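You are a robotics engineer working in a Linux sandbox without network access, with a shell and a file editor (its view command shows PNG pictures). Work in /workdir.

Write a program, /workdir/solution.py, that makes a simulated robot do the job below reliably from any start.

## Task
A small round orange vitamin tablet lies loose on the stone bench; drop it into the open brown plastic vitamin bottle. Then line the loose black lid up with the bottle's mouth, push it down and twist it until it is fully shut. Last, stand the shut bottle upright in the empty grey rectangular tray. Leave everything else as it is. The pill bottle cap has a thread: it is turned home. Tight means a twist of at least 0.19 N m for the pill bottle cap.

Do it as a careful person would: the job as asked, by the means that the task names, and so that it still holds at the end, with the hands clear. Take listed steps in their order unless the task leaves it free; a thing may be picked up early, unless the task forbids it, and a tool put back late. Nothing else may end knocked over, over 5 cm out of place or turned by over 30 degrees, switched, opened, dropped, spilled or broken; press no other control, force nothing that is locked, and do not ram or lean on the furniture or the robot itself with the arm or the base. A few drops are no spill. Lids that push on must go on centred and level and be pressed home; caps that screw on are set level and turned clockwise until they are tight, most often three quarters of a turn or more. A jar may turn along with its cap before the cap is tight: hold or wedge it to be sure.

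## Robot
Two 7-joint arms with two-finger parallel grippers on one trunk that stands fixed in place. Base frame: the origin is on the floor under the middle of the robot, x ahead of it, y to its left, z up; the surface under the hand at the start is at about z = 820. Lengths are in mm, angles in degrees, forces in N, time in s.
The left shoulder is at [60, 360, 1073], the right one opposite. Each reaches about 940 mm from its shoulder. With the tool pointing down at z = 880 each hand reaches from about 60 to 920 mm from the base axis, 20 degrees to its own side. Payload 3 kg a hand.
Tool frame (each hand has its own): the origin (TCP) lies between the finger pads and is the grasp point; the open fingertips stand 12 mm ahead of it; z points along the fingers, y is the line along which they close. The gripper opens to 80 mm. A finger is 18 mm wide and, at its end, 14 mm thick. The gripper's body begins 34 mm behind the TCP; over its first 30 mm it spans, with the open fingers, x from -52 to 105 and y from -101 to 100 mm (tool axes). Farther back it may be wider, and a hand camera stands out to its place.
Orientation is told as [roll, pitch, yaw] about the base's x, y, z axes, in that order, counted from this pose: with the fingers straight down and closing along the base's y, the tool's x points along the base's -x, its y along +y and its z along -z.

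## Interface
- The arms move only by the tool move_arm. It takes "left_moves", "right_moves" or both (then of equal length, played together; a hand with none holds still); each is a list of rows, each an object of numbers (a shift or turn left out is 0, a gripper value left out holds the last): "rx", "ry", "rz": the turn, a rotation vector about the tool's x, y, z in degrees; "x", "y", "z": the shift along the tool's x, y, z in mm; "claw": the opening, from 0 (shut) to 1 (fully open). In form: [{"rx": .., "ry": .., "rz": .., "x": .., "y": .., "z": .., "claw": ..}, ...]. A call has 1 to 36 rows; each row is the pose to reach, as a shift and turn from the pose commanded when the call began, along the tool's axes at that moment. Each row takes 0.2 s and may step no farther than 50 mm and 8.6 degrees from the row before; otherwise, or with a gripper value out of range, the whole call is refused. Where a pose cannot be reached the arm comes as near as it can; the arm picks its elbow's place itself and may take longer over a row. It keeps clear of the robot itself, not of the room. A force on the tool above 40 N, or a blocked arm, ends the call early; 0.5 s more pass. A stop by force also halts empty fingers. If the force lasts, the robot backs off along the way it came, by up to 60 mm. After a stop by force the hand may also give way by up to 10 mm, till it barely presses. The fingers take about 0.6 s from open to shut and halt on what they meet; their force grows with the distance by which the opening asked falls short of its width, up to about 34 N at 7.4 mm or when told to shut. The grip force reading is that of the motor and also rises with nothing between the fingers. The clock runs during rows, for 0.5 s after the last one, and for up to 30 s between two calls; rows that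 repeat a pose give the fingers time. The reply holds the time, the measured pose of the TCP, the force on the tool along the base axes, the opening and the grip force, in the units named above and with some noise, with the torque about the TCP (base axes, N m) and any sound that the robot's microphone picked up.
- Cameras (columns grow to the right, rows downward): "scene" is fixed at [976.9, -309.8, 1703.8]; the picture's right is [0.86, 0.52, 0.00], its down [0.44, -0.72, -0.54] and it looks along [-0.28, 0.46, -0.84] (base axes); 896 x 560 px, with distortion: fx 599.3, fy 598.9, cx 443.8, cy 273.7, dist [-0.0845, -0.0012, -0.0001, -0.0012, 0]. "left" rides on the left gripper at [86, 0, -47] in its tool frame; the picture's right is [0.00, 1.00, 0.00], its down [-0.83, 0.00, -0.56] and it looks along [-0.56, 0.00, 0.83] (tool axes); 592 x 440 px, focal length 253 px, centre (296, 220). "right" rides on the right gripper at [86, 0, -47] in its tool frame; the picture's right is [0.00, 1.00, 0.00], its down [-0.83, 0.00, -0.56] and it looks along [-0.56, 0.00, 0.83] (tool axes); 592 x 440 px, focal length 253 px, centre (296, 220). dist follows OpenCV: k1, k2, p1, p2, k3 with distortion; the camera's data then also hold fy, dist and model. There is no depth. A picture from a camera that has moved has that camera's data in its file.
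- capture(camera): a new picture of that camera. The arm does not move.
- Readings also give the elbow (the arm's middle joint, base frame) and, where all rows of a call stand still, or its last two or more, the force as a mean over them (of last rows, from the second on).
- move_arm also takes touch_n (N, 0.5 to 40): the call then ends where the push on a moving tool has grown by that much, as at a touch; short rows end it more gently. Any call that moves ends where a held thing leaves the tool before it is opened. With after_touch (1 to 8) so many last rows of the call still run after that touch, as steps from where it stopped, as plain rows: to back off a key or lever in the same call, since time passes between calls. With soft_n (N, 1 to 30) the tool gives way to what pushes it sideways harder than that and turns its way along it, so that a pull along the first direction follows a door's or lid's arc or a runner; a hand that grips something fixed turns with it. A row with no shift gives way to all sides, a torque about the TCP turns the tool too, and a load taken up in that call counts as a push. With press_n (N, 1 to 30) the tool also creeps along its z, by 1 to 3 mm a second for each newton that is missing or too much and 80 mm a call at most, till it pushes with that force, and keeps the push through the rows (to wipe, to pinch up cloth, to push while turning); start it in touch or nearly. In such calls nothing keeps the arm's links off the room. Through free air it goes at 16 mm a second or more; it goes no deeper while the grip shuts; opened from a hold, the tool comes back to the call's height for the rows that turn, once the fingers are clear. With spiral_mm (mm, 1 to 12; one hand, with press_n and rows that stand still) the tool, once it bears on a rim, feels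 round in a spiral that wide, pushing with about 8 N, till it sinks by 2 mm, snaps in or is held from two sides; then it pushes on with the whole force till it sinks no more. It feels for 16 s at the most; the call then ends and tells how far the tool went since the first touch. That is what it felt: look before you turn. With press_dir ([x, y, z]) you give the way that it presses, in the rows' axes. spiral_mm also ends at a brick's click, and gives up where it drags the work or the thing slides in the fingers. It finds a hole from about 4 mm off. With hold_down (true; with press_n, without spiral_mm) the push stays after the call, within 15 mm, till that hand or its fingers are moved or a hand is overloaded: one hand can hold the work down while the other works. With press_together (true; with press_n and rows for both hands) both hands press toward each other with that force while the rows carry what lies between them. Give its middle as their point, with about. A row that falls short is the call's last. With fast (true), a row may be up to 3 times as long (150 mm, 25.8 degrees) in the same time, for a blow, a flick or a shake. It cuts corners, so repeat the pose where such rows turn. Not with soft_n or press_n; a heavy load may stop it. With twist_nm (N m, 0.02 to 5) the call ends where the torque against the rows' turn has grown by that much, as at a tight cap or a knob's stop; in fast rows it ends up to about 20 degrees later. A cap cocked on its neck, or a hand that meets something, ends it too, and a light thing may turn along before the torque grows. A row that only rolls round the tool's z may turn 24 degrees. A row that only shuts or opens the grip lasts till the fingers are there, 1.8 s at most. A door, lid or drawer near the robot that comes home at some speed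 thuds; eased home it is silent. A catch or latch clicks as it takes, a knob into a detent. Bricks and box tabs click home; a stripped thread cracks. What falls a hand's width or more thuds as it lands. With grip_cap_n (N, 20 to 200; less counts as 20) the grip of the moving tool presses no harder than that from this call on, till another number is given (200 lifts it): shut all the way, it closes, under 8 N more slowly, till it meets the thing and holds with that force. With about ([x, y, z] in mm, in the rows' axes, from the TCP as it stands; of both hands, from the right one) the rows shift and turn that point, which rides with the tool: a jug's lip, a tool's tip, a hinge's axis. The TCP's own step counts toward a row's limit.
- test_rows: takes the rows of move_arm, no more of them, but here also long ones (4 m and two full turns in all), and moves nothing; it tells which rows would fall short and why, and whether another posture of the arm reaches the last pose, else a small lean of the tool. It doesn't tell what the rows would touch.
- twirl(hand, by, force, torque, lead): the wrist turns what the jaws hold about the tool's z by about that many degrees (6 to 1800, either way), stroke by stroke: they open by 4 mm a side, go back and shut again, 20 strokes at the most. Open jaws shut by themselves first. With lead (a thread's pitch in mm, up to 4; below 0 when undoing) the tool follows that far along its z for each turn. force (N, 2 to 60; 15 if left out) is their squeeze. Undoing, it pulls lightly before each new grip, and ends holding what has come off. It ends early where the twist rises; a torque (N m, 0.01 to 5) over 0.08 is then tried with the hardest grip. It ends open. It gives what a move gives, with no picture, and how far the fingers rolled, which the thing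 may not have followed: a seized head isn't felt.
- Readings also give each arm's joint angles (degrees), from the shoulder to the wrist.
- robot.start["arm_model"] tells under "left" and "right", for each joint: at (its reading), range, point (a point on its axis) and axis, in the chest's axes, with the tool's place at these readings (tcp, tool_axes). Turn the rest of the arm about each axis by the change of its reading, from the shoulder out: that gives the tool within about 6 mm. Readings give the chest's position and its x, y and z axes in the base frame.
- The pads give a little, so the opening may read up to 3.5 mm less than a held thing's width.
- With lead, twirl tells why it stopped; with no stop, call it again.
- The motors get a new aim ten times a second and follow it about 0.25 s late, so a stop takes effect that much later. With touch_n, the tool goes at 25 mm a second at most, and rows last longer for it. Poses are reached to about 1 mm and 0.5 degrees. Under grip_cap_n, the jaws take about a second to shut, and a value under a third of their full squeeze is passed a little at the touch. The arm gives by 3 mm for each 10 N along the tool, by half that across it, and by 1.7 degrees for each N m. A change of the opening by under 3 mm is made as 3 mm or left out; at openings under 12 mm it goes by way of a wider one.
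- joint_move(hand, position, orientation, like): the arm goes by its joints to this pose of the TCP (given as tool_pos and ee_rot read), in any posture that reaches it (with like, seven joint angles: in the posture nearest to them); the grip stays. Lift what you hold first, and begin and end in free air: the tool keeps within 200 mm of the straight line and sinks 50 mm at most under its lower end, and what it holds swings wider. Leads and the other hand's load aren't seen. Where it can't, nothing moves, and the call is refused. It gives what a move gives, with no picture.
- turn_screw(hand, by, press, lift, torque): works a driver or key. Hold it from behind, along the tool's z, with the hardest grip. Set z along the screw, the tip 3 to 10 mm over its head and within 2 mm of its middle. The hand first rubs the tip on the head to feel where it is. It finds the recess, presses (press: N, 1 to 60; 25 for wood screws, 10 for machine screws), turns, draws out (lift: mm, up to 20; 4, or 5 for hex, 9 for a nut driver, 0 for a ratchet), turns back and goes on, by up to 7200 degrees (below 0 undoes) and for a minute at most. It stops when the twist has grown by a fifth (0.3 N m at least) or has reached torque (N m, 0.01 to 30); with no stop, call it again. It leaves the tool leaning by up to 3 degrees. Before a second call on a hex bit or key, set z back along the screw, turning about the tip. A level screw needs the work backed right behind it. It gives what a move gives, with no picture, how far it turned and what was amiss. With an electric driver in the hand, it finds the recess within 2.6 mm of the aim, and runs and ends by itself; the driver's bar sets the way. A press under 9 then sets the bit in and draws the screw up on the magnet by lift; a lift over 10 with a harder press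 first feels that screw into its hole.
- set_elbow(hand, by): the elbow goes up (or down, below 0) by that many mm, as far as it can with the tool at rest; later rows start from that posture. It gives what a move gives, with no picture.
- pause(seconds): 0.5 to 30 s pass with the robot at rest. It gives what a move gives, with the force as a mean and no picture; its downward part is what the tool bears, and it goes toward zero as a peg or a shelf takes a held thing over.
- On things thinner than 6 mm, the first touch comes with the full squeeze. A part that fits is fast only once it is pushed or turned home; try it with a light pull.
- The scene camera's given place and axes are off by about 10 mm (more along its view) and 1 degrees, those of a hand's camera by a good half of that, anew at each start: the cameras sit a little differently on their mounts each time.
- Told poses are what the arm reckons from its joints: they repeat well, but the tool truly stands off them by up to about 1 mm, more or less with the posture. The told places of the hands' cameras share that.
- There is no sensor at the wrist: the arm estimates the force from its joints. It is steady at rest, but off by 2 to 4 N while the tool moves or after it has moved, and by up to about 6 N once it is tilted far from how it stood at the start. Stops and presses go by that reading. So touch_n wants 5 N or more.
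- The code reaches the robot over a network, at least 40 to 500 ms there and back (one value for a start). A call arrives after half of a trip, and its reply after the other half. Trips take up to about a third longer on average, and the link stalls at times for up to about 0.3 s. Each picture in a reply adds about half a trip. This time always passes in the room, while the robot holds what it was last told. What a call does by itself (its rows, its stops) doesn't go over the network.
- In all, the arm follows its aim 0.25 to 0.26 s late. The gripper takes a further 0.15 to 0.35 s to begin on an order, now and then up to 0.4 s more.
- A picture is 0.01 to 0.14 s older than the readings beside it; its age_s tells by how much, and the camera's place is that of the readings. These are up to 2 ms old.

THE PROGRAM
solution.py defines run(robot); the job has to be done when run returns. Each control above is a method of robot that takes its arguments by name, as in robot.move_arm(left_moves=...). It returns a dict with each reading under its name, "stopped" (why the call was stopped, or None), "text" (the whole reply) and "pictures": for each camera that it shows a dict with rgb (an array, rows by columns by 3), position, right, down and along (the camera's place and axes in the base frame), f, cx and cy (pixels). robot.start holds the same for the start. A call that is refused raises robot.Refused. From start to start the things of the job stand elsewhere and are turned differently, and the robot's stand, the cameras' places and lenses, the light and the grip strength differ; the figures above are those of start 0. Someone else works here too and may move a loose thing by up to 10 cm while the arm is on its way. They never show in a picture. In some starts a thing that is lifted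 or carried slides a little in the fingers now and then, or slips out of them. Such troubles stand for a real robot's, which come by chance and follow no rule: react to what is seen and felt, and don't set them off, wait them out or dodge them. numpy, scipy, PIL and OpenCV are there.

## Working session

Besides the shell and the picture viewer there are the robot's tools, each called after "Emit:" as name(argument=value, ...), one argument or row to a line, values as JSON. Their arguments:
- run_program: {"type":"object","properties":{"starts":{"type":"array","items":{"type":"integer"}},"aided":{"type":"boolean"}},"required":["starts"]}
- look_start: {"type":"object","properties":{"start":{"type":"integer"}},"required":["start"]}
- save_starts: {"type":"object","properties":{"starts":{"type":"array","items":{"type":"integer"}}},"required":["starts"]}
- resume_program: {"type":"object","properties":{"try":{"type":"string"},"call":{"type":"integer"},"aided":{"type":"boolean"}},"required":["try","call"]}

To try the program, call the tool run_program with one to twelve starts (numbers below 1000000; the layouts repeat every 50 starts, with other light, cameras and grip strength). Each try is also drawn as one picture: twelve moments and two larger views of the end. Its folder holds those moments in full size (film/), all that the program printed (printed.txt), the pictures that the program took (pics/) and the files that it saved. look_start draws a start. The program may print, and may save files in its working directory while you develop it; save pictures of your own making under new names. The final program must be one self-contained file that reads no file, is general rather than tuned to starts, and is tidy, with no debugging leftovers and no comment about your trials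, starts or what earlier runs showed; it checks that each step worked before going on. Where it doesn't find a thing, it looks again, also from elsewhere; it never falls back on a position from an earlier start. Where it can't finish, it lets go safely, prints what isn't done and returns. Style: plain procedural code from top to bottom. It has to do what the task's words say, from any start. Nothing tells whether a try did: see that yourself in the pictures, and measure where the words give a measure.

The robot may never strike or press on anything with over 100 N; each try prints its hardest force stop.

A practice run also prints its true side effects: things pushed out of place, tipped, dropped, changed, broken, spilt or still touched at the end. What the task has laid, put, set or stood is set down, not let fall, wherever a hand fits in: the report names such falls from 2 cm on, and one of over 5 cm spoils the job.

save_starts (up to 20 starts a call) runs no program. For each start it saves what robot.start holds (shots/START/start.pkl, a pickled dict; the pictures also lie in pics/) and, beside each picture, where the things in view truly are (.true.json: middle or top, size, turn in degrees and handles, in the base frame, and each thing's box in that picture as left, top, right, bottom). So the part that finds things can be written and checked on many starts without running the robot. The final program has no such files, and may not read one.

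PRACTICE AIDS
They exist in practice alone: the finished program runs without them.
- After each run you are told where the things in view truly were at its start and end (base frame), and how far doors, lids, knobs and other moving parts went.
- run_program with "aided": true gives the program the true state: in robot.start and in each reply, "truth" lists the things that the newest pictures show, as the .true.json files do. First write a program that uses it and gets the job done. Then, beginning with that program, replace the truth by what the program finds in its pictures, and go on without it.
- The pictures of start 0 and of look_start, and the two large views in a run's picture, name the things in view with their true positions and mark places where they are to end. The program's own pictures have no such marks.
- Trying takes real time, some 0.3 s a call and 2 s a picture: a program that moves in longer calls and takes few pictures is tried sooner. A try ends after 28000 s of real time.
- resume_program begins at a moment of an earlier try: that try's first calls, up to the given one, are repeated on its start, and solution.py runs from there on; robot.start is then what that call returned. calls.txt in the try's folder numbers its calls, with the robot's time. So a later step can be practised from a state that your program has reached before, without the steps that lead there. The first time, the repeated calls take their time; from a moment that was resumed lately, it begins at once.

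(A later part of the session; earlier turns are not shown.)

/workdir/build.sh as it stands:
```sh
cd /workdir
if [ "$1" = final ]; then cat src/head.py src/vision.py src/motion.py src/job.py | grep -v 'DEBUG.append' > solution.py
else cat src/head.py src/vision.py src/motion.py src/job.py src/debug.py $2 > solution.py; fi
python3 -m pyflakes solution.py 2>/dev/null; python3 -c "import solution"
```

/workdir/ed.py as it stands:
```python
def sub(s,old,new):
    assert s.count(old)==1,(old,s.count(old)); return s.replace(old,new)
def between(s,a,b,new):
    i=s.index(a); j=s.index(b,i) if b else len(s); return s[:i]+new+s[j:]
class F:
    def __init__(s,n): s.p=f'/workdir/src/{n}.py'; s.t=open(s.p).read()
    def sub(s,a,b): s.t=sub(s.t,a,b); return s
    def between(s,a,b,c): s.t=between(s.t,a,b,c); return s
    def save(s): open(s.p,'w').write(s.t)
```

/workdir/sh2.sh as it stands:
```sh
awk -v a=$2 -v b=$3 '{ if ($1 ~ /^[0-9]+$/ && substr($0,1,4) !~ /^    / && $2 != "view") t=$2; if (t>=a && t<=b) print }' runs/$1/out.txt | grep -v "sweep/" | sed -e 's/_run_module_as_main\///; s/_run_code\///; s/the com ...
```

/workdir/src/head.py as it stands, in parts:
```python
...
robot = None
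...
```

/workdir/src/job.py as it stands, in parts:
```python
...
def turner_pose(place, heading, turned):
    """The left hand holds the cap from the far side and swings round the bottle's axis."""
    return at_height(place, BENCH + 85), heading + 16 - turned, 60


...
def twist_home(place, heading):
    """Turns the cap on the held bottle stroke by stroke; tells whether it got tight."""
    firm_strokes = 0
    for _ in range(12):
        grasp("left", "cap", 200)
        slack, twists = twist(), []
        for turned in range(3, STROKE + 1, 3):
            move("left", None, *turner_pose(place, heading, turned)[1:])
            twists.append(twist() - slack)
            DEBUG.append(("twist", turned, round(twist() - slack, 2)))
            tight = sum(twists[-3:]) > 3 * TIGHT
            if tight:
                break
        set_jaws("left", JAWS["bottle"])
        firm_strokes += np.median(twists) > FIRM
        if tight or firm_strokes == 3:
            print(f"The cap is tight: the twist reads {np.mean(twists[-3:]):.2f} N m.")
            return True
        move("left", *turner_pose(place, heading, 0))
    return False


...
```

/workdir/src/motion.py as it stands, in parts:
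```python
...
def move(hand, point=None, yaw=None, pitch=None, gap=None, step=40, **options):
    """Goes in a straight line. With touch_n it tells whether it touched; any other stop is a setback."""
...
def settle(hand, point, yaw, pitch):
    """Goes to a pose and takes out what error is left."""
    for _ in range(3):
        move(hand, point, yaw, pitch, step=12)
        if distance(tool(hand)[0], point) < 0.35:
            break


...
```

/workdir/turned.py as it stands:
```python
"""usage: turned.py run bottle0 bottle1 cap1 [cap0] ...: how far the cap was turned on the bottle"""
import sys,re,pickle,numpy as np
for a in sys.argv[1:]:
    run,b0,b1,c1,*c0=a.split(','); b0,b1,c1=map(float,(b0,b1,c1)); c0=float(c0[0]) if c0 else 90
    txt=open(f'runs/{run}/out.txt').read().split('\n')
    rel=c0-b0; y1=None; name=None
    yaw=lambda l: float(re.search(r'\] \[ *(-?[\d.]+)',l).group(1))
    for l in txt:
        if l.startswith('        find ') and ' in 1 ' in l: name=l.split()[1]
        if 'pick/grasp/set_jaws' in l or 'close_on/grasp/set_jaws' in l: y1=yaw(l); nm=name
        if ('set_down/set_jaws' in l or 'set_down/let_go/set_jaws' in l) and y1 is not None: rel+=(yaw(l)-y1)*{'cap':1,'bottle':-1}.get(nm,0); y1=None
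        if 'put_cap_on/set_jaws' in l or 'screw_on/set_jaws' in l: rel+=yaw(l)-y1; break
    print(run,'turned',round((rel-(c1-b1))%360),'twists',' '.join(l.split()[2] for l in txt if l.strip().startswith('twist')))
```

```bash
cd /workdir && grep -E "^(1[0-4][0-9]|1[89][0-9]|20[0-9]|21[0-9]) " runs/048_start175/out.txt | grep -E "twist_home" | sed -e 's/_run_code\///; s/tighten_cap\///; s/ q\[.*\] / /' | cut -c1-130
```

```text
107  181.0 twist_home/grasp/set_jaws l [739.5, -20.4, 904.4] [-74.  60.] F[4.9, -1.1, -0.3] w36.6 g21.4 
108  182.1 twist_home l [739.7, -20.4, 904.4] [-77.  60.] F[5.0, -1.2, -0.9] w36.6 g21.2 
109  183.1 twist_home l [739.9, -20.5, 904.3] [-80.  60.] F[4.5, -1.4, -0.1] w36.6 g21.2 
110  184.1 twist_home l [739.8, -20.6, 904.4] [-83.  60.] F[5.7, -0.6, -0.5] w36.6 g21.0 
111  185.2 twist_home l [739.8, -20.5, 904.3] [-86.  60.] F[4.6, -0.1, -0.7] w36.6 g21.2 
112  186.2 twist_home l [739.7, -20.7, 904.3] [-89.  60.] F[4.9, -0.6, -0.7] w36.6 g21.2 
113  187.2 twist_home l [739.7, -20.8, 904.3] [-92.  60.] F[5.5, 0.1, 0.0] w36.6 g21.3 
114  188.2 twist_home l [739.7, -20.8, 904.3] [-95.  60.] F[5.3, 0.8, -1.8] w36.6 g21.0 
115  189.3 twist_home l [739.7, -20.8, 904.2] [-98.  60.] F[5.7, 0.4, -1.5] w36.6 g21.1 
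116  190.3 twist_home l [739.3, -21.3, 904.3] [-102.   60.] F[6.5, 0.0, -1.4] w36.6 g20.9 
117  191.3 twist_home l [739.4, -21.5, 904.7] [-104.   60.] F[5.2, -1.8, -2.0] w36.6 g21.4 
118  192.4 twist_home l [739.2, -21.8, 904.4] [-107.   60.] F[6.0, -2.0, -0.3] w36.6 g20.8 
119  193.5 twist_home l [739.7, -21.8, 904.4] [-110.   60.] F[4.4, -2.8, -0.4] w36.6 g20.8 
120  194.9 twist_home/set_jaws l [739.3, -21.1, 905.2] [-111.   60.] F[2.8, -0.8, -1.0] w63.6 g0.1 
121  196.7 twist_home l [739.6, -20.6, 904.9] [-74.  60.] F[1.1, -2.0, -1.2] w63.6 g0.1 
122  198.7 twist_home/grasp/set_jaws l [739.3, -20.3, 904.6] [-74.  60.] F[0.9, -2.7, -1.5] w36.3 g21.1 
123  199.7 twist_home l [739.5, -20.4, 904.5] [-76.  60.] F[3.3, -2.0, -2.3] w36.3 g21.1 
124  200.7 twist_home l [739.6, -20.6, 904.5] [-80.  60.] F[2.5, -2.1, -1.9] w36.3 g20.6 
125  201.8 twist_home l [739.5, -21.0, 904.5] [-83.  60.] F[3.6, -3.0, -1.3] w36.3 g20.5 
126  202.8 twist_home l [739.5, -21.3, 904.5] [-86.  60.] F[4.0, -4.2, -1.4] w36.3 g20.9 
127  203.8 twist_home l [739.7, -21.7, 904.5] [-89.  60.] F[2.5, -4.1, -1.6] w36.3 g20.8 
128  204.9 twist_home l [739.1, -21.9, 904.8] [-92.  60.] F[4.4, -5.4, -1.2] w36.3 g21.0 
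129  205.9 twist_home l [738.9, -22.1, 904.8] [-95.  60.] F[5.2, -5.9, -0.1] w36.3 g21.1 
130  206.9 twist_home l [739.2, -23.2, 904.5] [-98.  60.] F[3.8, -6.2, -0.5] w36.3 g20.7 
131  208.0 twist_home l [738.9, -23.0, 904.6] [-101.   60.] F[5.5, -7.6, -0.3] w36.3 g20.6 
132  209.0 twist_home l [739.1, -22.9, 904.6] [-104.   60.] F[5.6, -6.6, -0.8] w36.3 g21.2 
133  210.0 twist_home l [739.5, -22.7, 904.7] [-106.   60.] F[4.6, -5.6, -0.8] w36.3 g20.8 
134  211.1 twist_home l [740.3, -21.8, 904.9] [-110.   60.] F[5.7, -5.4, -0.5] w36.3 g20.6 
135  213.8 twist_home/set_jaws l [740.5, -23.4, 905.0] [-109.   60.] F[2.5, -0.5, -0.4] w64.3 g0.0 
136  215.6 twist_home l [738.0, -17.5, 904.8] [-76.  60.] F[2.0, -2.6, -0.4] w64.3 g0.0 
137  217.2 twist_home/grasp/set_jaws l [737.6, -17.8, 904.8] [-76.  60.] F[0.1, -3.1, -0.3] w36.3 g20.8 
138  218.2 twist_home l [737.5, -17.5, 904.8] [-77.  60.] F[0.4, -2.8, -0.1] w36.3 g20.7 
139  219.3 twist_home l [738.3, -18.0, 904.7] [-79.  60.] F[-0.2, -3.2, 0.2] w36.3 g20.7 
140  220.3 twist_home l [738.3, -18.4, 904.7] [-84.  60.] F[1.4, -4.7, -0.4] w36.3 g21.0 
141  221.4 twist_home l [738.6, -18.5, 904.7] [-86.  60.] F[2.5, -5.4, -0.6] w36.2 g21.3 
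142  222.9 twist_home l [738.9, -18.7, 904.7] [-89.  60.] F[2.9, -4.8, -1.6] w36.2 g20.7 
143  223.9 twist_home l [739.5, -17.5, 904.9] [-92.  60.] F[3.8, -5.3, -0.4] w36.1 g20.7 
144  224.9 twist_home l [739.6, -17.2, 904.9] [-95.  60.] F[6.1, -3.7, 0.0] w36.1 g21.2 
145  226.0 twist_home l [740.3, -17.0, 905.0] [-98.  60.] F[5.5, -4.0, 0.5] w36.1 g20.8 
146  227.0 twist_home l [741.0, -16.4, 904.9] [-101.   60.] F[9.2, -3.9, -0.4] w36.1 g20.8 
147  228.0 twist_home l [740.9, -15.7, 905.2] [-104.   60.] F[8.9, -1.2, 0.0] w35.8 g20.7 
148  229.8 twist_home l [745.4, -8.9, 910.6] [-107.   60.] F[2.7, -0.7, -1.1] w0.0 g16.4 ['stopped in row 2 (left hand): the held 
194  315.7 twist_home/grasp/set_jaws l [740.8, -38.5, 904.6] [-59.  60.] F[3.6, -1.1, -1.4] w36.5 g21.1 
195  316.7 twist_home l [741.5, -38.5, 904.6] [-61.  60.] F[3.3, -1.0, -2.0] w36.6 g20.8 
196  317.8 twist_home l [741.5, -39.1, 904.9] [-65.  60.] F[6.6, -2.1, -1.1] w36.6 g20.4 
197  318.8 twist_home l [741.2, -39.2, 905.1] [-68.  60.] F[6.3, -2.0, 0.1] w36.6 g20.5 
198  319.8 twist_home l [741.8, -39.1, 905.0] [-71.  60.] F[4.6, -1.6, -1.0] w36.5 g20.9 
199  320.9 twist_home l [741.5, -39.0, 905.0] [-74.  60.] F[5.7, -0.7, -1.2] w36.4 g21.6 
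200  321.9 twist_home l [741.6, -38.9, 905.0] [-77.  60.] F[7.0, -1.4, -1.5] w36.4 g20.7 
201  322.9 twist_home l [741.5, -39.1, 905.0] [-80.  60.] F[7.5, -2.3, -1.3] w36.4 g21.2 
202  324.0 twist_home l [741.5, -38.9, 905.1] [-83.  60.] F[7.3, -3.0, -0.8] w36.3 g21.1 
203  325.0 twist_home l [741.6, -39.4, 905.0] [-86.  60.] F[7.2, -2.0, -1.2] w36.3 g20.7 
204  326.0 twist_home l [741.6, -38.7, 905.0] [-89.  60.] F[7.0, -1.6, 0.0] w36.3 g21.5 
205  327.1 twist_home l [741.3, -39.1, 905.1] [-92.  60.] F[7.2, -2.4, -0.6] w36.3 g20.3 
206  328.1 twist_home l [741.9, -39.6, 905.0] [-95.  60.] F[7.2, -1.7, -1.2] w36.3 g21.1 
207  329.9 twist_home/set_jaws l [741.9, -39.7, 904.7] [-95.  60.] F[1.7, -1.3, -1.3] w64.3 g0.1 
208  331.8 twist_home l [739.8, -38.4, 905.3] [-60.  60.] F[2.0, -2.9, -0.6] w64.3 g0.1 
209  333.2 twist_home/grasp/set_jaws l [740.0, -38.4, 905.2] [-60.  60.] F[1.9, -2.9, -0.3] w36.5 g20.8 
210  334.2 twist_home l [740.2, -38.5, 905.2] [-61.  60.] F[4.1, -2.4, -1.0] w36.5 g21.3 
211  335.3 twist_home l [740.4, -38.7, 905.2] [-65.  60.] F[3.7, -2.6, -0.6] w36.5 g20.6 
212  336.3 twist_home l [740.6, -38.7, 905.1] [-68.  60.] F[3.7, -4.6, -0.7] w36.5 g20.7 
213  337.7 twist_home/set_jaws l [739.8, -39.0, 905.4] [-69.  60.] F[1.2, -3.7, -0.7] w63.5 g0.1 
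```

```bash
cd /workdir && python3 - <<'EOF'
from ed import *
F('job').sub('''        move("left", *turner_pose(place, heading, 0))
    return False''','''        settle("left", *turner_pose(place, heading, 0))
    return False''').save()
EOF
sh build.sh
```

```text
(no output)
```

Emit:
run_program(
  starts=[175,180,181,182,183,184,185,186,187,188,189,190],
)

```text
start 175: the program ran to its end; ended at 253 s after 157 calls; force stops 0; side effects: none; picture: runs/049_start175/film.png
truly, at the start (base frame, mm): chewable tablet middle [627.0, -245.0, 823.0], turned -19.0 degrees; pill bottle middle [806.0, -103.0, 860.0], turned -20.0 degrees; unit2 drawer3 in tray top [696.0, 383.0, 824.0], turned 137.0 degrees; pill bottle cap middle [730.0, 80.0, 828.0], turned 90.0 degrees; drawer tray middle [696.0, 383.0, 837.0], turned 137.0 degrees
truly, at the end (base frame, mm): pill bottle middle [695.0, 383.0, 864.0], turned -57.0 degrees; unit2 drawer3 in tray top [696.0, 383.0, 824.0], turned 137.0 degrees; pill bottle cap middle [695.0, 383.0, 899.0], turned -109.0 degrees; drawer tray middle [696.0, 383.0, 837.0], turned 137.0 degrees
truly, parts that move: face care drawer slides from 0 (shut) to 390 (open) mm: 0 at the start, 0 to 0 on the way, 0 at the end; cosmetics fridge door turns from 0 (shut) to 110 (open) degrees: 0 at the start, 0 to 0 on the way, 0 at the end; lipstick drawer slides from 0 (shut) to 390 (open) mm: 0 at the start, 0 to 0 on the way, 0 at the end; hand care drawer slides from 0 (shut) to 390 (open) mm: 0 at the start, 0 to 0 on the way, 0 at the end; steamer switch turns from -10 (shut) to 10 (open) degrees: -10 at the start, -10 to -10 on the way, -10 at the end; wax heat dial turns from 0 (shut) to 160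 (open) degrees: 0 at the start, 0 to 0 on the way, 0 at the end; steamer lid turns from 0 (shut) to 105 (open) degrees: -0 at the start, -0 to -0 on the way, -0 at the end; foot care drawer slides from 0 (shut) to 390 (open) mm: 0 at the start, 0 to 0 on the way, 0 at the end
88 ['heard: thud']
190 The cap is tight: the twist reads 0.55 N m.
253 The shut bottle stands in the tray with the tablet in it.

start 180: the program ran to its end; ended at 271 s after 159 calls; force stops 0; side effects: none; picture: runs/049_start180/film.png
truly, at the start (base frame, mm): chewable tablet middle [732.0, -479.0, 823.0], turned -40.0 degrees; pill bottle middle [830.0, 37.0, 860.0], turned 106.0 degrees; unit2 drawer3 in tray top [725.0, 300.0, 824.0], turned 34.0 degrees; drawer tray middle [725.0, 300.0, 837.0], turned 34.0 degrees; pill bottle cap middle [730.0, 30.0, 828.0], turned 90.0 degrees
truly, at the end (base frame, mm): pill bottle middle [724.0, 301.0, 864.0], turned 74.0 degrees; unit2 drawer3 in tray top [725.0, 300.0, 824.0], turned 34.0 degrees; pill bottle cap middle [724.0, 301.0, 899.0], turned -84.0 degrees; drawer tray middle [725.0, 300.0, 837.0], turned 34.0 degrees
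truly, parts that move: face care drawer slides from 0 (shut) to 390 (open) mm: 0 at the start, 0 to 0 on the way, 0 at the end; hand care drawer slides from 0 (shut) to 390 (open) mm: 0 at the start, 0 to 0 on the way, 0 at the end; lipstick drawer slides from 0 (shut) to 390 (open) mm: 0 at the start, 0 to 0 on the way, 0 at the end; wax heat dial turns from 0 (shut) to 160 (open) degrees: 0 at the start, 0 to 0 on the way, 0 at the end; foot care drawer slides from 0 (shut) to 390 (open) mm: 0 at the start, 0 to 0 on the way, 0 at the end; cosmetics fridge door turns from 0 (shut) to 110 (open) degrees: 0 at the start, 0 to 0 on the way, 0 at the end; steamer switch turns from -10 (shut) to 10 (open) degrees: -10 at the start, -10 to -10 on the way, -10 at the end; ultrasonic start button slides from 0 (shut) to 3 (open) mm: -0 at the start, -0 to -0 on the way, -0 at the end
210 The cap is tight: the twist reads 0.83 N m.
271 The shut bottle stands in the tray with the tablet in it.

start 181: the program ran to its end; ended at 273 s after 149 calls; force stops 0; side effects: none; picture: runs/049_start181/film.png
truly, at the start (base frame, mm): chewable tablet middle [710.0, -441.0, 823.0], turned 96.0 degrees; pill bottle middle [840.0, -146.0, 860.0], turned -50.0 degrees; unit2 drawer3 in tray top [755.0, 471.0, 824.0], turned -119.0 degrees; pill bottle cap middle [730.0, 80.0, 828.0], turned 90.0 degrees
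truly, at the end (base frame, mm): pill bottle middle [754.0, 472.0, 864.0], turned -75.0 degrees; unit2 drawer3 in tray top [755.0, 471.0, 824.0], turned -119.0 degrees; pill bottle cap middle [754.0, 472.0, 899.0], turned -98.0 degrees; drawer tray middle [755.0, 471.0, 837.0], turned -119.0 degrees
truly, parts that move: face care drawer slides from 0 (shut) to 390 (open) mm: 0 at the start, 0 to 0 on the way, 0 at the end; cosmetics fridge door turns from 0 (shut) to 110 (open) degrees: 0 at the start, 0 to 0 on the way, 0 at the end; lipstick drawer slides from 0 (shut) to 390 (open) mm: 0 at the start, 0 to 0 on the way, 0 at the end; hand care drawer slides from 0 (shut) to 390 (open) mm: 0 at the start, 0 to 0 on the way, 0 at the end; steamer switch turns from -10 (shut) to 10 (open) degrees: -10 at the start, -10 to -10 on the way, -10 at the end; steamer lid turns from 0 (shut) to 105 (open) degrees: -0 at the start, -0 to -0 on the way, -0 at the end; wax heat dial turns from 0 (shut) to 160 (open) degrees: 0 at the start, 0 to 0 on the way, 0 at the end; foot care drawer slides from 0 (shut) to 390 (open) mm: 0 at the start, 0 to 0 on the way, 0 at the end
202 The cap is tight: the twist reads 0.57 N m.
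273 The shut bottle stands in the tray with the tablet in it.

start 182: the program ran to its end; ended at 235 s after 141 calls; force stops 0; side effects: none; picture: runs/049_start182/film.png
truly, at the start (base frame, mm): chewable tablet middle [809.0, -380.0, 823.0], turned 101.0 degrees; pill bottle middle [670.0, -93.0, 860.0], turned -109.0 degrees; unit2 drawer3 in tray top [737.0, 340.0, 824.0], turned 18.0 degrees; pill bottle cap middle [680.0, 80.0, 828.0], turned 90.0 degrees; serum bottle dropper middle [910.0, -360.0, 893.0], turned -100.0 degrees; serum bottle middle [910.0, -360.0, 852.0], turned -100.0 degrees
truly, at the end (base frame, mm): pill bottle middle [737.0, 340.0, 864.0], turned -137.0 degrees; unit2 drawer3 in tray top [737.0, 340.0, 824.0], turned 18.0 degrees; pill bottle cap middle [737.0, 340.0, 899.0], turned -117.0 degrees; drawer tray middle [737.0, 340.0, 837.0], turned 18.0 degrees
truly, parts that move: cosmetics fridge door turns from 0 (shut) to 110 (open) degrees: 0 at the start, 0 to 0 on the way, 0 at the end; face care drawer slides from 0 (shut) to 390 (open) mm: 0 at the start, 0 to 0 on the way, 0 at the end; steamer switch turns from -10 (shut) to 10 (open) degrees: -10 at the start, -10 to -10 on the way, -10 at the end; ultrasonic start button slides from 0 (shut) to 3 (open) mm: -0 at the start, -0 to -0 on the way, -0 at the end; lipstick drawer slides from 0 (shut) to 390 (open) mm: 0 at the start, 0 to 0 on the way, 0 at the end; hand care drawer slides from 0 (shut) to 390 (open) mm: 0 at the start, 0 to 0 on the way, 0 at the end; wax heat dial turns from 0 (shut) to 160 (open) degrees: 0 at the start, 0 to 0 on the way, 0 at the end; steamer lid turns from 0 (shut) to 105 (open) degrees: -0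 at the start, -0 to -0 on the way, -0 at the end
174 The cap is tight: the twist reads 0.67 N m.
235 The shut bottle stands in the tray with the tablet in it.

start 183: the program ran to its end; ended at 297 s after 150 calls; force stops 0; side effects: none; picture: runs/049_start183/film.png
truly, at the start (base frame, mm): chewable tablet middle [759.0, -338.0, 823.0], turned -39.0 degrees; pill bottle middle [588.0, -170.0, 860.0], turned -50.0 degrees; unit2 drawer3 in tray top [646.0, 436.0, 824.0], turned 37.0 degrees; pill bottle cap middle [680.0, 80.0, 828.0], turned 90.0 degrees; serum bottle dropper middle [910.0, -360.0, 893.0], turned -100.0 degrees
truly, at the end (base frame, mm): pill bottle middle [646.0, 435.0, 864.0], turned -79.0 degrees; unit2 drawer3 in tray top [646.0, 436.0, 824.0], turned 37.0 degrees; pill bottle cap middle [646.0, 435.0, 899.0], turned -116.0 degrees; drawer tray middle [646.0, 436.0, 837.0], turned 37.0 degrees
truly, parts that move: cosmetics fridge door turns from 0 (shut) to 110 (open) degrees: 0 at the start, 0 to 0 on the way, 0 at the end; face care drawer slides from 0 (shut) to 390 (open) mm: 0 at the start, 0 to 0 on the way, 0 at the end; steamer switch turns from -10 (shut) to 10 (open) degrees: -10 at the start, -10 to -10 on the way, -10 at the end; ultrasonic start button slides from 0 (shut) to 3 (open) mm: -0 at the start, -0 to -0 on the way, -0 at the end; lipstick drawer slides from 0 (shut) to 390 (open) mm: 0 at the start, 0 to 0 on the way, 0 at the end; hand care drawer slides from 0 (shut) to 390 (open) mm: 0 at the start, 0 to 0 on the way, 0 at the end; wax heat dial turns from 0 (shut) to 160 (open) degrees: 0 at the start, 0 to 0 on the way, 0 at the end; steamer lid turns from 0 (shut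) to 105 (open) degrees: -0 at the start, -0 to -0 on the way, -0 at the end
220 The cap is tight: the twist reads 0.61 N m.
296 The shut bottle stands in the tray with the tablet in it.

start 184: the program ran to its end; ended at 501 s after 278 calls; force stops 0; side effects: none; picture: runs/049_start184/film.png
truly, at the start (base frame, mm): chewable tablet middle [739.0, -364.0, 823.0], turned -59.0 degrees; pill bottle middle [789.0, -195.0, 860.0], turned 20.0 degrees; unit2 drawer3 in tray top [687.0, 387.0, 824.0], turned 86.0 degrees; pill bottle cap middle [680.0, 80.0, 828.0], turned 90.0 degrees
truly, at the end (base frame, mm): pill bottle middle [686.0, 387.0, 864.0], turned -17.0 degrees; unit2 drawer3 in tray top [687.0, 387.0, 824.0], turned 86.0 degrees; pill bottle cap middle [686.0, 387.0, 899.0], turned -111.0 degrees; drawer tray middle [687.0, 387.0, 837.0], turned 86.0 degrees
truly, parts that move: cosmetics fridge door turns from 0 (shut) to 110 (open) degrees: 0 at the start, 0 to 0 on the way, 0 at the end; face care drawer slides from 0 (shut) to 390 (open) mm: 0 at the start, 0 to 0 on the way, 0 at the end; steamer switch turns from -10 (shut) to 10 (open) degrees: -10 at the start, -10 to -10 on the way, -10 at the end; ultrasonic start button slides from 0 (shut) to 3 (open) mm: -0 at the start, -0 to -0 on the way, -0 at the end; lipstick drawer slides from 0 (shut) to 390 (open) mm: 0 at the start, 0 to 0 on the way, 0 at the end; hand care drawer slides from 0 (shut) to 390 (open) mm: 0 at the start, 0 to 0 on the way, 0 at the end; wax heat dial turns from 0 (shut) to 160 (open) degrees: 0 at the start, 0 to 0 on the way, 0 at the end; steamer lid turns from 0 (shut) to 105 (open) degrees: -0 at the start, -0 to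 -0 on the way, -0 at the end
61 ['stopped in row 7 (right hand): the held thing left the tool; the commanded pose is now the measured one']
61 Setback: the bottle slipped out of the fingers
120 ['stopped in row 3 (right hand): the held thing left the tool; the commanded pose is now the measured one']
120 Setback: the bottle slipped out of the fingers
178 ['stopped in row 3 (right hand): the held thing left the tool; the commanded pose is now the measured one']
178 Setback: the bottle slipped out of the fingers
364 The cap is tight: the twist reads 0.56 N m.
404 ['stopped in row 4 (left hand): the held thing left the tool; the commanded pose is now the measured one']
404 Setback: the bottle slipped out of the fingers
501 The shut bottle stands in the tray with the tablet in it.

start 185: the program ran to its end; ended at 286 s after 185 calls; force stops 0; side effects: none; picture: runs/049_start185/film.png
truly, at the start (base frame, mm): chewable tablet middle [721.0, -232.0, 823.0], turned 175.0 degrees; pill bottle middle [593.0, -220.0, 860.0], turned -51.0 degrees; unit2 drawer3 in tray top [699.0, 381.0, 824.0], turned 129.0 degrees; drawer tray middle [699.0, 381.0, 837.0], turned 129.0 degrees; pill bottle cap middle [680.0, 80.0, 828.0], turned 90.0 degrees; serum bottle dropper middle [910.0, -360.0, 893.0], turned -100.0 degrees; serum bottle middle [910.0, -360.0, 852.0], turned -100.0 degrees
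truly, at the end (base frame, mm): pill bottle middle [701.0, 382.0, 864.0], turned -125.0 degrees; unit2 drawer3 in tray top [699.0, 381.0, 824.0], turned 129.0 degrees; pill bottle cap middle [701.0, 382.0, 899.0], turned 176.0 degrees; drawer tray middle [699.0, 381.0, 837.0], turned 129.0 degrees
truly, parts that move: cosmetics fridge door turns from 0 (shut) to 110 (open) degrees: 0 at the start, 0 to 0 on the way, 0 at the end; face care drawer slides from 0 (shut) to 390 (open) mm: 0 at the start, 0 to 0 on the way, 0 at the end; steamer switch turns from -10 (shut) to 10 (open) degrees: -10 at the start, -10 to -10 on the way, -10 at the end; ultrasonic start button slides from 0 (shut) to 3 (open) mm: -0 at the start, -0 to -0 on the way, -0 at the end; lipstick drawer slides from 0 (shut) to 390 (open) mm: 0 at the start, 0 to 0 on the way, 0 at the end; hand care drawer slides from 0 (shut) to 390 (open) mm: 0 at the start, 0 to 0 on the way, 0 at the end; wax heat dial turns from 0 (shut) to 160 (open) degrees: 0 at the start, 0 to 0 on the way, 0 at the end; steamer lid turns from 0 (shut) to 105 (open) degrees: -0 at the start, -0 to -0 on the way, -0 at the end
222 The cap is tight: the twist reads 0.62 N m.
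286 The shut bottle stands in the tray with the tablet in it.

start 186: the program ran to its end; ended at 241 s after 145 calls; force stops 0; side effects: none; picture: runs/049_start186/film.png
truly, at the start (base frame, mm): chewable tablet middle [758.0, -172.0, 823.0], turned -50.0 degrees; pill bottle middle [576.0, -181.0, 860.0], turned -150.0 degrees; unit2 drawer3 in tray top [701.0, 397.0, 824.0], turned -88.0 degrees; pill bottle cap middle [680.0, 30.0, 828.0], turned 90.0 degrees; drawer tray middle [701.0, 397.0, 837.0], turned -88.0 degrees
truly, at the end (base frame, mm): pill bottle middle [702.0, 399.0, 864.0], turned -166.0 degrees; unit2 drawer3 in tray top [701.0, 397.0, 824.0], turned -88.0 degrees; pill bottle cap middle [702.0, 399.0, 899.0], turned -100.0 degrees; drawer tray middle [701.0, 397.0, 837.0], turned -88.0 degrees
truly, parts that move: face care drawer slides from 0 (shut) to 390 (open) mm: 0 at the start, 0 to 0 on the way, 0 at the end; cosmetics fridge door turns from 0 (shut) to 110 (open) degrees: 0 at the start, 0 to 0 on the way, 0 at the end; hand care drawer slides from 0 (shut) to 390 (open) mm: 0 at the start, 0 to 0 on the way, 0 at the end; steamer switch turns from -10 (shut) to 10 (open) degrees: -10 at the start, -10 to -10 on the way, -10 at the end; lipstick drawer slides from 0 (shut) to 390 (open) mm: 0 at the start, 0 to 0 on the way, 0 at the end; ultrasonic start button slides from 0 (shut) to 3 (open) mm: -0 at the start, -0 to -0 on the way, -0 at the end; wax heat dial turns from 0 (shut) to 160 (open) degrees: 0 at the start, 0 to 0 on the way, 0 at the end; foot care drawer slides from 0 (shut) to 390 (open) mm: 0 at the start, 0 to 0 on the way, 0 at the end
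176 The cap is tight: the twist reads 0.55 N m.
240 The shut bottle stands in the tray with the tablet in it.

start 187: the program ran to its end; ended at 306 s after 179 calls; force stops 0; side effects: none; picture: runs/049_start187/film.png
truly, at the start (base frame, mm): chewable tablet middle [831.0, -389.0, 823.0], turned 79.0 degrees; pill bottle middle [776.0, -103.0, 860.0], turned 60.0 degrees; unit2 drawer3 in tray top [681.0, 307.0, 824.0], turned 7.0 degrees; drawer tray middle [681.0, 307.0, 837.0], turned 7.0 degrees; pill bottle cap middle [680.0, 80.0, 828.0], turned 90.0 degrees
truly, at the end (base frame, mm): pill bottle middle [683.0, 307.0, 864.0], turned -16.0 degrees; unit2 drawer3 in tray top [681.0, 307.0, 824.0], turned 6.0 degrees; pill bottle cap middle [683.0, 307.0, 899.0], turned -152.0 degrees; drawer tray middle [681.0, 307.0, 837.0], turned 6.0 degrees
truly, parts that move: cosmetics fridge door turns from 0 (shut) to 110 (open) degrees: 0 at the start, 0 to 0 on the way, 0 at the end; face care drawer slides from 0 (shut) to 390 (open) mm: 0 at the start, 0 to 0 on the way, 0 at the end; steamer switch turns from -10 (shut) to 10 (open) degrees: -10 at the start, -10 to -10 on the way, -10 at the end; ultrasonic start button slides from 0 (shut) to 3 (open) mm: -0 at the start, -0 to -0 on the way, -0 at the end; lipstick drawer slides from 0 (shut) to 390 (open) mm: 0 at the start, 0 to 0 on the way, 0 at the end; hand care drawer slides from 0 (shut) to 390 (open) mm: 0 at the start, 0 to 0 on the way, 0 at the end; wax heat dial turns from 0 (shut) to 160 (open) degrees: 0 at the start, 0 to 0 on the way, 0 at the end; steamer lid turns from 0 (shut) to 105 (open) degrees: -0 at the start, -0 to -0 on the way, -0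 at the end
238 The cap is tight: the twist reads 0.60 N m.
306 The shut bottle stands in the tray with the tablet in it.

start 188: the program ran to its end; ended at 350 s after 179 calls; force stops 0; side effects: none; picture: runs/049_start188/film.png
truly, at the start (base frame, mm): chewable tablet middle [573.0, -190.0, 823.0], turned 17.0 degrees; pill bottle middle [797.0, 71.0, 860.0], turned -49.0 degrees; unit2 drawer3 in tray top [653.0, 266.0, 824.0], turned 127.0 degrees; drawer tray middle [653.0, 266.0, 837.0], turned 127.0 degrees; pill bottle cap middle [680.0, 80.0, 828.0], turned 90.0 degrees; serum bottle dropper middle [910.0, -360.0, 893.0], turned -100.0 degrees
truly, at the end (base frame, mm): pill bottle middle [655.0, 266.0, 864.0], turned -77.0 degrees; unit2 drawer3 in tray top [653.0, 266.0, 824.0], turned 127.0 degrees; pill bottle cap middle [655.0, 266.0, 899.0], turned -121.0 degrees; drawer tray middle [653.0, 266.0, 837.0], turned 127.0 degrees
truly, parts that move: face care drawer slides from 0 (shut) to 390 (open) mm: 0 at the start, 0 to 0 on the way, 0 at the end; cosmetics fridge door turns from 0 (shut) to 110 (open) degrees: 0 at the start, 0 to 0 on the way, 0 at the end; steamer switch turns from -10 (shut) to 10 (open) degrees: -10 at the start, -10 to -10 on the way, -10 at the end; ultrasonic start button slides from 0 (shut) to 3 (open) mm: -0 at the start, -0 to -0 on the way, -0 at the end; lipstick drawer slides from 0 (shut) to 390 (open) mm: 0 at the start, 0 to 0 on the way, 0 at the end; hand care drawer slides from 0 (shut) to 390 (open) mm: 0 at the start, 0 to 0 on the way, 0 at the end; wax heat dial turns from 0 (shut) to 160 (open) degrees: 0 at the start, 0 to 0 on the way, 0 at the end; wax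 warmer lid turns from 0 (shut) to 105 (open) degrees: -0 at the start, -0 to -0 on the way, -0 at the end
62 ['stopped in row 6 (left hand): the held thing left the tool; the commanded pose is now the measured one']
62 Setback: the bottle slipped out of the fingers
278 The cap is tight: the twist reads 0.65 N m.
350 The shut bottle stands in the tray with the tablet in it.

start 189: the program ran to its end; ended at 338 s after 172 calls; force stops 0; side effects: none; picture: runs/049_start189/film.png
truly, at the start (base frame, mm): chewable tablet middle [720.0, -60.0, 823.0], turned -161.0 degrees; pill bottle middle [794.0, -121.0, 860.0], turned -20.0 degrees; unit2 drawer3 in tray top [705.0, 277.0, 824.0], turned -61.0 degrees; drawer tray middle [705.0, 277.0, 837.0], turned -61.0 degrees; pill bottle cap middle [730.0, 80.0, 828.0], turned 90.0 degrees; serum bottle dropper middle [960.0, -360.0, 893.0], turned -100.0 degrees
truly, at the end (base frame, mm): pill bottle middle [705.0, 277.0, 864.0], turned -45.0 degrees; unit2 drawer3 in tray top [705.0, 277.0, 824.0], turned -61.0 degrees; pill bottle cap middle [705.0, 277.0, 899.0], turned -119.0 degrees; drawer tray middle [705.0, 277.0, 837.0], turned -61.0 degrees
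truly, parts that move: face care drawer slides from 0 (shut) to 390 (open) mm: 0 at the start, 0 to 0 on the way, 0 at the end; cosmetics fridge door turns from 0 (shut) to 110 (open) degrees: 0 at the start, 0 to 0 on the way, 0 at the end; lipstick drawer slides from 0 (shut) to 390 (open) mm: 0 at the start, 0 to 0 on the way, 0 at the end; hand care drawer slides from 0 (shut) to 390 (open) mm: 0 at the start, 0 to 0 on the way, 0 at the end; steamer switch turns from -10 (shut) to 10 (open) degrees: -10 at the start, -10 to -10 on the way, -10 at the end; wax heat dial turns from 0 (shut) to 160 (open) degrees: 0 at the start, 0 to 0 on the way, 0 at the end; steamer lid turns from 0 (shut) to 105 (open) degrees: -0 at the start, -0 to -0 on the way, -0 at the end; foot care drawer slides from 0 (shut) to 390 (open) mm: 0 at the start, 0 to 0 on the way, 0 at the end
268 The cap is tight: the twist reads 0.83 N m.
338 The shut bottle stands in the tray with the tablet in it.

start 190: the program ran to its end; ended at 323 s after 164 calls; force stops 0; side effects: none; picture: runs/049_start190/film.png
truly, at the start (base frame, mm): chewable tablet middle [771.0, -125.0, 823.0], turned -87.0 degrees; pill bottle middle [705.0, -271.0, 860.0], turned -95.0 degrees; unit2 drawer3 in tray top [659.0, 459.0, 824.0], turned 150.0 degrees; pill bottle cap middle [680.0, 80.0, 828.0], turned 90.0 degrees
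truly, at the end (base frame, mm): pill bottle middle [659.0, 459.0, 864.0], turned -105.0 degrees; unit2 drawer3 in tray top [659.0, 459.0, 824.0], turned 150.0 degrees; pill bottle cap middle [659.0, 459.0, 899.0], turned -101.0 degrees; drawer tray middle [659.0, 459.0, 837.0], turned 150.0 degrees
truly, parts that move: cosmetics fridge door turns from 0 (shut) to 110 (open) degrees: 0 at the start, 0 to 0 on the way, 0 at the end; face care drawer slides from 0 (shut) to 390 (open) mm: 0 at the start, 0 to 0 on the way, 0 at the end; steamer switch turns from -10 (shut) to 10 (open) degrees: -10 at the start, -10 to -10 on the way, -10 at the end; ultrasonic start button slides from 0 (shut) to 3 (open) mm: -0 at the start, -0 to -0 on the way, -0 at the end; lipstick drawer slides from 0 (shut) to 390 (open) mm: 0 at the start, 0 to 0 on the way, 0 at the end; hand care drawer slides from 0 (shut) to 390 (open) mm: 0 at the start, 0 to 0 on the way, 0 at the end; wax heat dial turns from 0 (shut) to 160 (open) degrees: 0 at the start, 0 to 0 on the way, 0 at the end; steamer lid turns from 0 (shut) to 105 (open) degrees: -0 at the start, -0 to -0 on the way, -0 at the end
64 Setback: the bottle slipped out of the fingers
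250 The cap is tight: the twist reads 0.64 N m.
322 The shut bottle stands in the tray with the tablet in it.
```

```bash
cd /workdir && python3 turned.py 049_start175,-20,-57,-109 049_start180,106,74,-84 049_start181,-50,-75,-98 049_start182,-109,-137,-117 049_start183,-50,-79,-116 049_start184,20,-17,-111 049_start185,-51,-125,176 049_start186,-150,-166,-100 049_start187,60,-16,-152 049_start188,-49,-77,-121 049_start189,-20,-45,-119 049_start190,-95,-105,-101 | cut -c1-250; sh sh2.sh 049_start175 82 95 | grep -v "^            "
```

```text
049_start175 turned 270 twists 0.11 0.06 0.06 0.08 0.14 0.17 0.2 0.35 0.35 0.34 0.49 0.49 0.59 0.55 0.51
049_start180 turned 270 twists 0.12 0.03 0.24 0.26 0.34 0.23 0.32 0.65 0.51 0.46 0.34 0.27 0.56 0.99 0.93
049_start181 turned 271 twists 0.22 0.24 0.26 0.2 0.14 0.14 0.28 0.36 0.54 0.4 0.55 0.77
049_start182 turned 273 twists 0.23 0.28 0.34 0.32 0.37 0.37 0.4 0.48 0.38 0.34 0.29 0.73 0.72 0.65 0.66
049_start183 turned 268 twists 0.15 0.18 0.21 0.2 0.29 0.3 0.35 0.39 0.36 0.4 0.61 0.83
049_start184 turned 255 twists 0.27 0.28 0.34 0.39 0.4 0.41 0.34 0.42 0.36 0.39 0.57 0.49 0.56 0.57 0.56
049_start185 turned 291 twists -0.14 0.06 0.06 -0.02 0.09 0.03 -0.02 -0.06 -0.09 0.09 -0.08 0.03 0.08 -0.02 0.18 0.04 0.17 0.1 0.14 0.05 0.07 0.02 0.03 0.01 0.11 0.1 0.2 0.16 0.18 0.26 0.38 0.36 0.34 0.81 0.71
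049_start186 turned 269 twists 0.14 0.26 0.28 0.27 0.34 0.32 0.3 0.65 0.71
049_start187 turned 261 twists 0.1 0.15 0.1 0.14 0.12 0.1 0.16 0.23 0.14 0.2 0.17 0.15 0.33 0.16 0.21 0.42 0.4 0.35 0.44 0.47 0.47 0.46 0.38 0.31 0.56 0.34 0.38 0.23 0.23 0.28 0.15 0.45 0.46 0.48 0.64 0.69
049_start188 turned 281 twists 0.06 0.05 0.06 -0.0 0.04 0.12 0.14 0.14 0.04 0.03 0.36 0.28 0.5 0.28 0.27 0.15 0.29 0.47 0.72 0.77
049_start189 turned 261 twists 0.14 0.08 0.12 0.15 0.19 0.22 0.28 0.49 0.2 0.22 0.76 0.53 0.79 0.88
049_start190 turned 271 twists 0.21 0.23 0.18 0.34 0.38 0.41 0.41 0.74 0.77
 51   83.7 drop_tablet/over_mouth r [742.2, -21.3, 945.4] [26.  0.] w18.0 g20.9 q[21 47  9 66 -7 67  3] 
 52 view 14 right
        hold [-0.4  0.  12.9  0. ] [-2.5 -0.1 14.2  0.1] 1.0
 53 view 15 right
        find bottle in 1 -> [739.6 -20.4]
 54   86.3 drop_tablet/carry r [736.7, -21.7, 918.2] [26.  0.] w18.0 g20.9 q[21 48  9 70 -7 63  4] 
 55 view 16 right
 56   87.9 drop_tablet/set_jaws r [736.6, -21.7, 918.5] [26.  0.] w30.0 g0.0 q[21 48  9 70 -7 63  4] ['heard: thud']
 57   89.2 drop_tablet/back_off r [736.5, -21.6, 948.4] [26.  0.] w30.0 g0.0 q[21 46  9 68 -7 66  3] 
 58   90.4 drop_tablet/travel r [755.3, -12.3, 1000.1] [26.  0.] w79.9 g0.1 q[22 51  8 52 -7 77  3] 
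 59 view 17 right
        find tablet in 1 -> None
 60   94.0 home_in/park/travel r [481.0, -380.2, 1120.3] [ 0. -0.] w79.9 g0.0 q[  1 -24  -4 136  -1  68  -2] 
```

```bash
cd /workdir && for s in 184 187 189; do t=$(grep -m1 "put_cap_on/close_on" runs/049_start$s/out.txt | awk '{print $2}'); echo $s $t $(grep " $t s" runs/049_start$s/calls.txt); done; cat > solution.py <<'EOF'
def run(robot):
    robot.capture(camera="scene")
EOF
```

```text
184 266.8 152 266.8 s move_arm
187 116.4 68 116.4 s move_arm
189 123.5 68 123.5 s move_arm
```

Emit:
resume_program(
  try="049_start184",
  call=152,
)

```text
start 184: the program ran to its end; ended at 267 s after 1 calls; force stops 0; side effects: none; picture: runs/050_start184/film.png
truly, at the start (base frame, mm): chewable tablet middle [739.0, -364.0, 823.0], turned -59.0 degrees; pill bottle middle [789.0, -195.0, 860.0], turned 20.0 degrees; unit2 drawer3 in tray top [687.0, 387.0, 824.0], turned 86.0 degrees; pill bottle cap middle [680.0, 80.0, 828.0], turned 90.0 degrees
truly, at the end (base frame, mm): chewable tablet middle [682.0, -110.0, 827.0], turned -34.0 degrees; pill bottle middle [684.0, -109.0, 860.0], turned 8.0 degrees; unit2 drawer3 in tray top [687.0, 387.0, 824.0], turned 86.0 degrees; pill bottle cap middle [680.0, 80.0, 828.0], turned 90.0 degrees; hand care drawer middle [750.0, 40.0, 664.0], slid to 0.0 (shut 0.0, open 390.0); wax pot middle [910.0, 100.0, 856.0], turned -90.0 degrees; wax spatula middle [910.0, 190.0, 821.0], turned 93.0 degrees; drawer tray middle [687.0, 387.0, 837.0], turned 86.0 degrees; bangle middle [912.0, 302.0, 831.0], turned 90.0 degrees; trinket dish middle [910.0, 330.0, 829.0], turned 94.0 degrees; ring middle [888.0, 359.0, 828.0], turned 90.0 degrees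; face cloth middle [938.0, -178.0, 823.0], its own corners [[1044.0, -275.0, 823.0], [1036.0, -78.0, 823.0], [837.0, -85.0, 823.0], [846.0, -282.0, 823.0]], 100% lying open; ring middle [923.0, 369.0, 828.0], turned 90.0 degrees; wax heat dial middle [1067.0, 80.0, 860.0], turned to 0.0 degrees (shut 0.0, open 160.0); foot care drawer middle [749.0, 40.0, 452.0], slid to 0.0 (shut 0.0, open 390.0); silver polish tin lid middle [1025.0, 330.0, 838.0], turned -98.0 degrees
truly, parts that move: cosmetics fridge door turns from 0 (shut) to 110 (open) degrees: 0 at the start, 0 to 0 on the way, 0 at the end; face care drawer slides from 0 (shut) to 390 (open) mm: 0 at the start, 0 to 0 on the way, 0 at the end; steamer switch turns from -10 (shut) to 10 (open) degrees: -10 at the start, -10 to -10 on the way, -10 at the end; ultrasonic start button slides from 0 (shut) to 3 (open) mm: -0 at the start, -0 to -0 on the way, -0 at the end; lipstick drawer slides from 0 (shut) to 390 (open) mm: 0 at the start, 0 to 0 on the way, 0 at the end; hand care drawer slides from 0 (shut) to 390 (open) mm: 0 at the start, 0 to 0 on the way, 0 at the end; wax heat dial turns from 0 (shut) to 160 (open) degrees: 0 at the start, 0 to 0 on the way, 0 at the end; steamer lid turns from 0 (shut) to 105 (open) degrees: -0 at the start, -0 to -0 on the way, -0 at the end
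```

Emit:
resume_program(
  try="049_start187",
  call=68,
)

```text
start 187: the program ran to its end; ended at 117 s after 1 calls; force stops 0; side effects: none; picture: runs/051_start187/film.png
truly, at the start (base frame, mm): chewable tablet middle [831.0, -389.0, 823.0], turned 79.0 degrees; pill bottle middle [776.0, -103.0, 860.0], turned 60.0 degrees; unit2 drawer3 in tray top [681.0, 307.0, 824.0], turned 7.0 degrees; drawer tray middle [681.0, 307.0, 837.0], turned 7.0 degrees; pill bottle cap middle [680.0, 80.0, 828.0], turned 90.0 degrees
truly, at the end (base frame, mm): pill bottle middle [710.0, -65.0, 860.0], turned 60.0 degrees; unit2 drawer3 in tray top [681.0, 307.0, 824.0], turned 7.0 degrees; pill bottle cap middle [680.0, 80.0, 828.0], turned 90.0 degrees; hand care drawer middle [750.0, 40.0, 664.0], slid to 0.0 (shut 0.0, open 390.0); drawer tray middle [681.0, 307.0, 837.0], turned 7.0 degrees; wax pot middle [910.0, 100.0, 856.0], turned -90.0 degrees; wax spatula middle [910.0, 190.0, 821.0], turned 93.0 degrees; bangle middle [912.0, 302.0, 831.0], turned 90.0 degrees; trinket dish middle [910.0, 330.0, 829.0], turned 94.0 degrees; ring middle [888.0, 359.0, 828.0], turned 90.0 degrees; face cloth middle [938.0, -178.0, 823.0], its own corners [[1044.0, -275.0, 823.0], [1036.0, -78.0, 823.0], [837.0, -85.0, 823.0], [846.0, -282.0, 823.0]], 100% lying open; ring middle [923.0, 369.0, 828.0], turned 90.0 degrees; wax heat dial middle [1067.0, 80.0, 860.0], turned to 0.0 degrees (shut 0.0, open 160.0); foot care drawer middle [749.0, 40.0, 452.0], slid to 0.0 (shut 0.0, open 390.0); silver polish tin lid middle [1025.0, 330.0, 838.0], turned -98.0 degrees; silver polish tin middle [1025.0, 330.0, 830.0], turned -98.0 degrees
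truly, parts that move: cosmetics fridge door turns from 0 (shut) to 110 (open) degrees: 0 at the start, 0 to 0 on the way, 0 at the end; face care drawer slides from 0 (shut) to 390 (open) mm: 0 at the start, 0 to 0 on the way, 0 at the end; steamer switch turns from -10 (shut) to 10 (open) degrees: -10 at the start, -10 to -10 on the way, -10 at the end; ultrasonic start button slides from 0 (shut) to 3 (open) mm: -0 at the start, -0 to -0 on the way, -0 at the end; lipstick drawer slides from 0 (shut) to 390 (open) mm: 0 at the start, 0 to 0 on the way, 0 at the end; hand care drawer slides from 0 (shut) to 390 (open) mm: 0 at the start, 0 to 0 on the way, 0 at the end; wax heat dial turns from 0 (shut) to 160 (open) degrees: 0 at the start, 0 to 0 on the way, 0 at the end; steamer lid turns from 0 (shut) to 105 (open) degrees: -0 at the start, -0 to -0 on the way, -0 at the end
```

```bash
cd /workdir && sh sh2.sh 049_start187 114 160 140 | grep -v "^            " | grep -v view | head -30; sh sh2.sh 049_start184 266 300 140 | grep -v "^            " | grep -v view | head -20
```

```text
 68  116.4 put_cap_on/close_on l [680.5, 80.1, 837.7] [-24.  -0.] w54.1 g0.0 q[18 40  7 96 -6 44  4] 
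 69  118.2 close_on/grasp/set_jaws l [680.5, 80.0, 837.9] [-24.  -0.] w36.7 g18.9 q[18 40  7 96 -6 44  4] 
 70  120.2 put_cap_on/carry l [679.9, 81.1, 932.8] [-24.  -0.] w36.7 g18.9 q[17 31  8 95 -5 54  3] 
 71  123.5 put_cap_on/seat_cap/over_mouth l [710.3, -65.1, 964.9] [71.  0.] w36.7 g19.6 q[ 37  51  -6  56   5  73 102] 
        hold [ 0.   0.  17.9  0. ] [-0.9  0.7 18.6  0.2] 0.96
        find bottle in 1 -> [709.3 -64.8]
 74  126.4 put_cap_on/seat_cap/settle l [709.8, -65.8, 921.6] [71.  0.] w36.7 g18.8 q[ 37  53  -6  59   5  68 102] 
 75  129.3 put_cap_on/seat_cap l [709.8, -66.4, 908.5] [71. -1.] w36.7 g19.3 q[ 37  54  -6  60   6  66 102] ["stopped in row 11 (left hand):
        seat [  0.2  -0.5 -10.2]
 76  131.0 put_cap_on/screw_on/set_jaws l [709.8, -66.4, 908.5] [71. -1.] w36.7 g23.9 q[ 37  54  -6  60   6  66 102] 
 77  139.0 put_cap_on/screw_on l [711.7, -67.4, 905.1] [167.  -1.] w36.7 g23.7 q[  14   59   34   59  -30   69 -148] 
 78  140.4 put_cap_on/screw_on/unload l [711.0, -64.7, 905.3] [-193.   -0.] w36.7 g23.6 q[  14   59   34   59  -30   69 -148] 
 79  141.9 screw_on/let_go/set_jaws l [710.9, -64.7, 905.2] [-193.   -0.] w46.6 g0.0 q[  14   59   34   59  -30   69 -148] 
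 80  143.5 put_cap_on/screw_on/let_go l [710.7, -65.1, 899.9] [-193.    0.] w46.6 g0.0 q[  15   60   34   58  -30   70 -149] 
 81  145.1 screw_on/let_go/set_jaws l [710.7, -65.2, 900.0] [-193.    0.] w63.6 g0.1 q[  15   60   34   58  -30   70 -149] 
 82  146.7 put_cap_on/screw_on/back_off l [710.7, -64.9, 949.9] [-193.    0.] w63.6 g0.1 q[  15   57   34   56  -29   74 -149] 
        find bottle in 1 -> [710.7 -65.8]
 84  148.7 tighten_cap/travel l [710.6, -65.1, 999.8] [-193.    0.] w63.6 g0.1 q[  16   55   35   51  -28   80 -150] 
 85  152.6 tighten_cap/travel l [710.9, -65.4, 999.8] [-74.  -0.] w63.6 g0.1 q[ 24  52  18  51 -14  78 -36] 
 86  153.8 tighten_cap/travel l [710.4, -65.6, 964.6] [-74.  -0.] w63.6 g0.0 q[ 24  53  17  55 -14  74 -35] 
        find bottle in 1 -> [711.  -65.2]
 88  155.6 tighten_cap/travel l [709.9, -66.2, 1001.0] [-74.  -0.] w63.6 g0.2 q[ 24  52  17  51 -14  78 -36] 
 89  157.5 tighten_cap/travel l [711.2, 65.1, 999.1] [-74.   0.] w63.6 g0.0 q[  9  35  20  81 -12  66 -43] 
152  266.8 put_cap_on/close_on l [681.0, 81.0, 838.3] [-24.  -0.] w54.1 g0.1 q[23 40  1 96 -1 44  1] 
153  269.0 close_on/grasp/set_jaws l [681.0, 81.0, 838.4] [-24.  -0.] w36.6 g17.8 q[23 40  1 96 -1 44  1] 
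154  271.0 put_cap_on/carry l [681.0, 81.1, 933.0] [-24.  -0.] w36.6 g17.6 q[23 31  2 95 -1 54  0] 
155  274.5 put_cap_on/seat_cap/over_mouth l [683.4, -108.2, 965.4] [67.  0.] w36.6 g18.1 q[ 42  52 -10  54   8  74 101] 
        hold [-0.1 -0.  18.4  0. ] [ 0.8  0.3 18.1  0.3] 1.0
        find bottle in 1 -> [ 684.5 -108.4]
158  277.4 put_cap_on/seat_cap/settle l [685.5, -107.8, 920.1] [67. -0.] w36.6 g17.7 q[ 42  55 -10  57   9  69 100] 
159  278.6 put_cap_on/seat_cap/settle l [685.6, -108.2, 920.9] [67.  0.] w36.6 g17.5 q[ 42  55 -10  56   8  70 101] 
160  279.8 put_cap_on/seat_cap/settle l [684.7, -107.3, 920.1] [67. -0.] w36.6 g18.0 q[ 42  54 -10  57   9  68 100] 
161  282.5 put_cap_on/seat_cap l [685.3, -108.1, 909.1] [67.  0.] w36.6 g17.7 q[ 42  56 -10  56   8  68 101] ["stopped in row 10 (left hand)
        seat [ 0.2 -0.3 -9. ]
162  284.2 put_cap_on/screw_on/set_jaws l [685.3, -108.1, 909.1] [67.  0.] w36.4 g25.7 q[ 42  56 -10  56   8  68 101] 
163  292.3 put_cap_on/screw_on l [685.7, -110.1, 905.9] [163.  -0.] w36.4 g25.5 q[  21   59   30   56  -27   70 -150] 
164  293.7 put_cap_on/screw_on/unload l [684.8, -108.9, 906.0] [-197.   -0.] w36.4 g25.2 q[  21   59   30   56  -27   70 -150] 
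165  295.3 screw_on/let_go/set_jaws l [684.3, -108.5, 904.6] [-197.   -0.] w46.2 g0.0 q[  21   59   30   57  -27   70 -150] 
166  296.9 put_cap_on/screw_on/let_go l [683.8, -108.2, 899.4] [-197.   -0.] w46.2 g0.0 q[  21   59   30   57  -28   69 -149] 
167  298.5 screw_on/let_go/set_jaws l [683.9, -108.3, 899.6] [-197.    0.] w64.3 g0.1 q[  21   60   30   56  -27   70 -150] 
```

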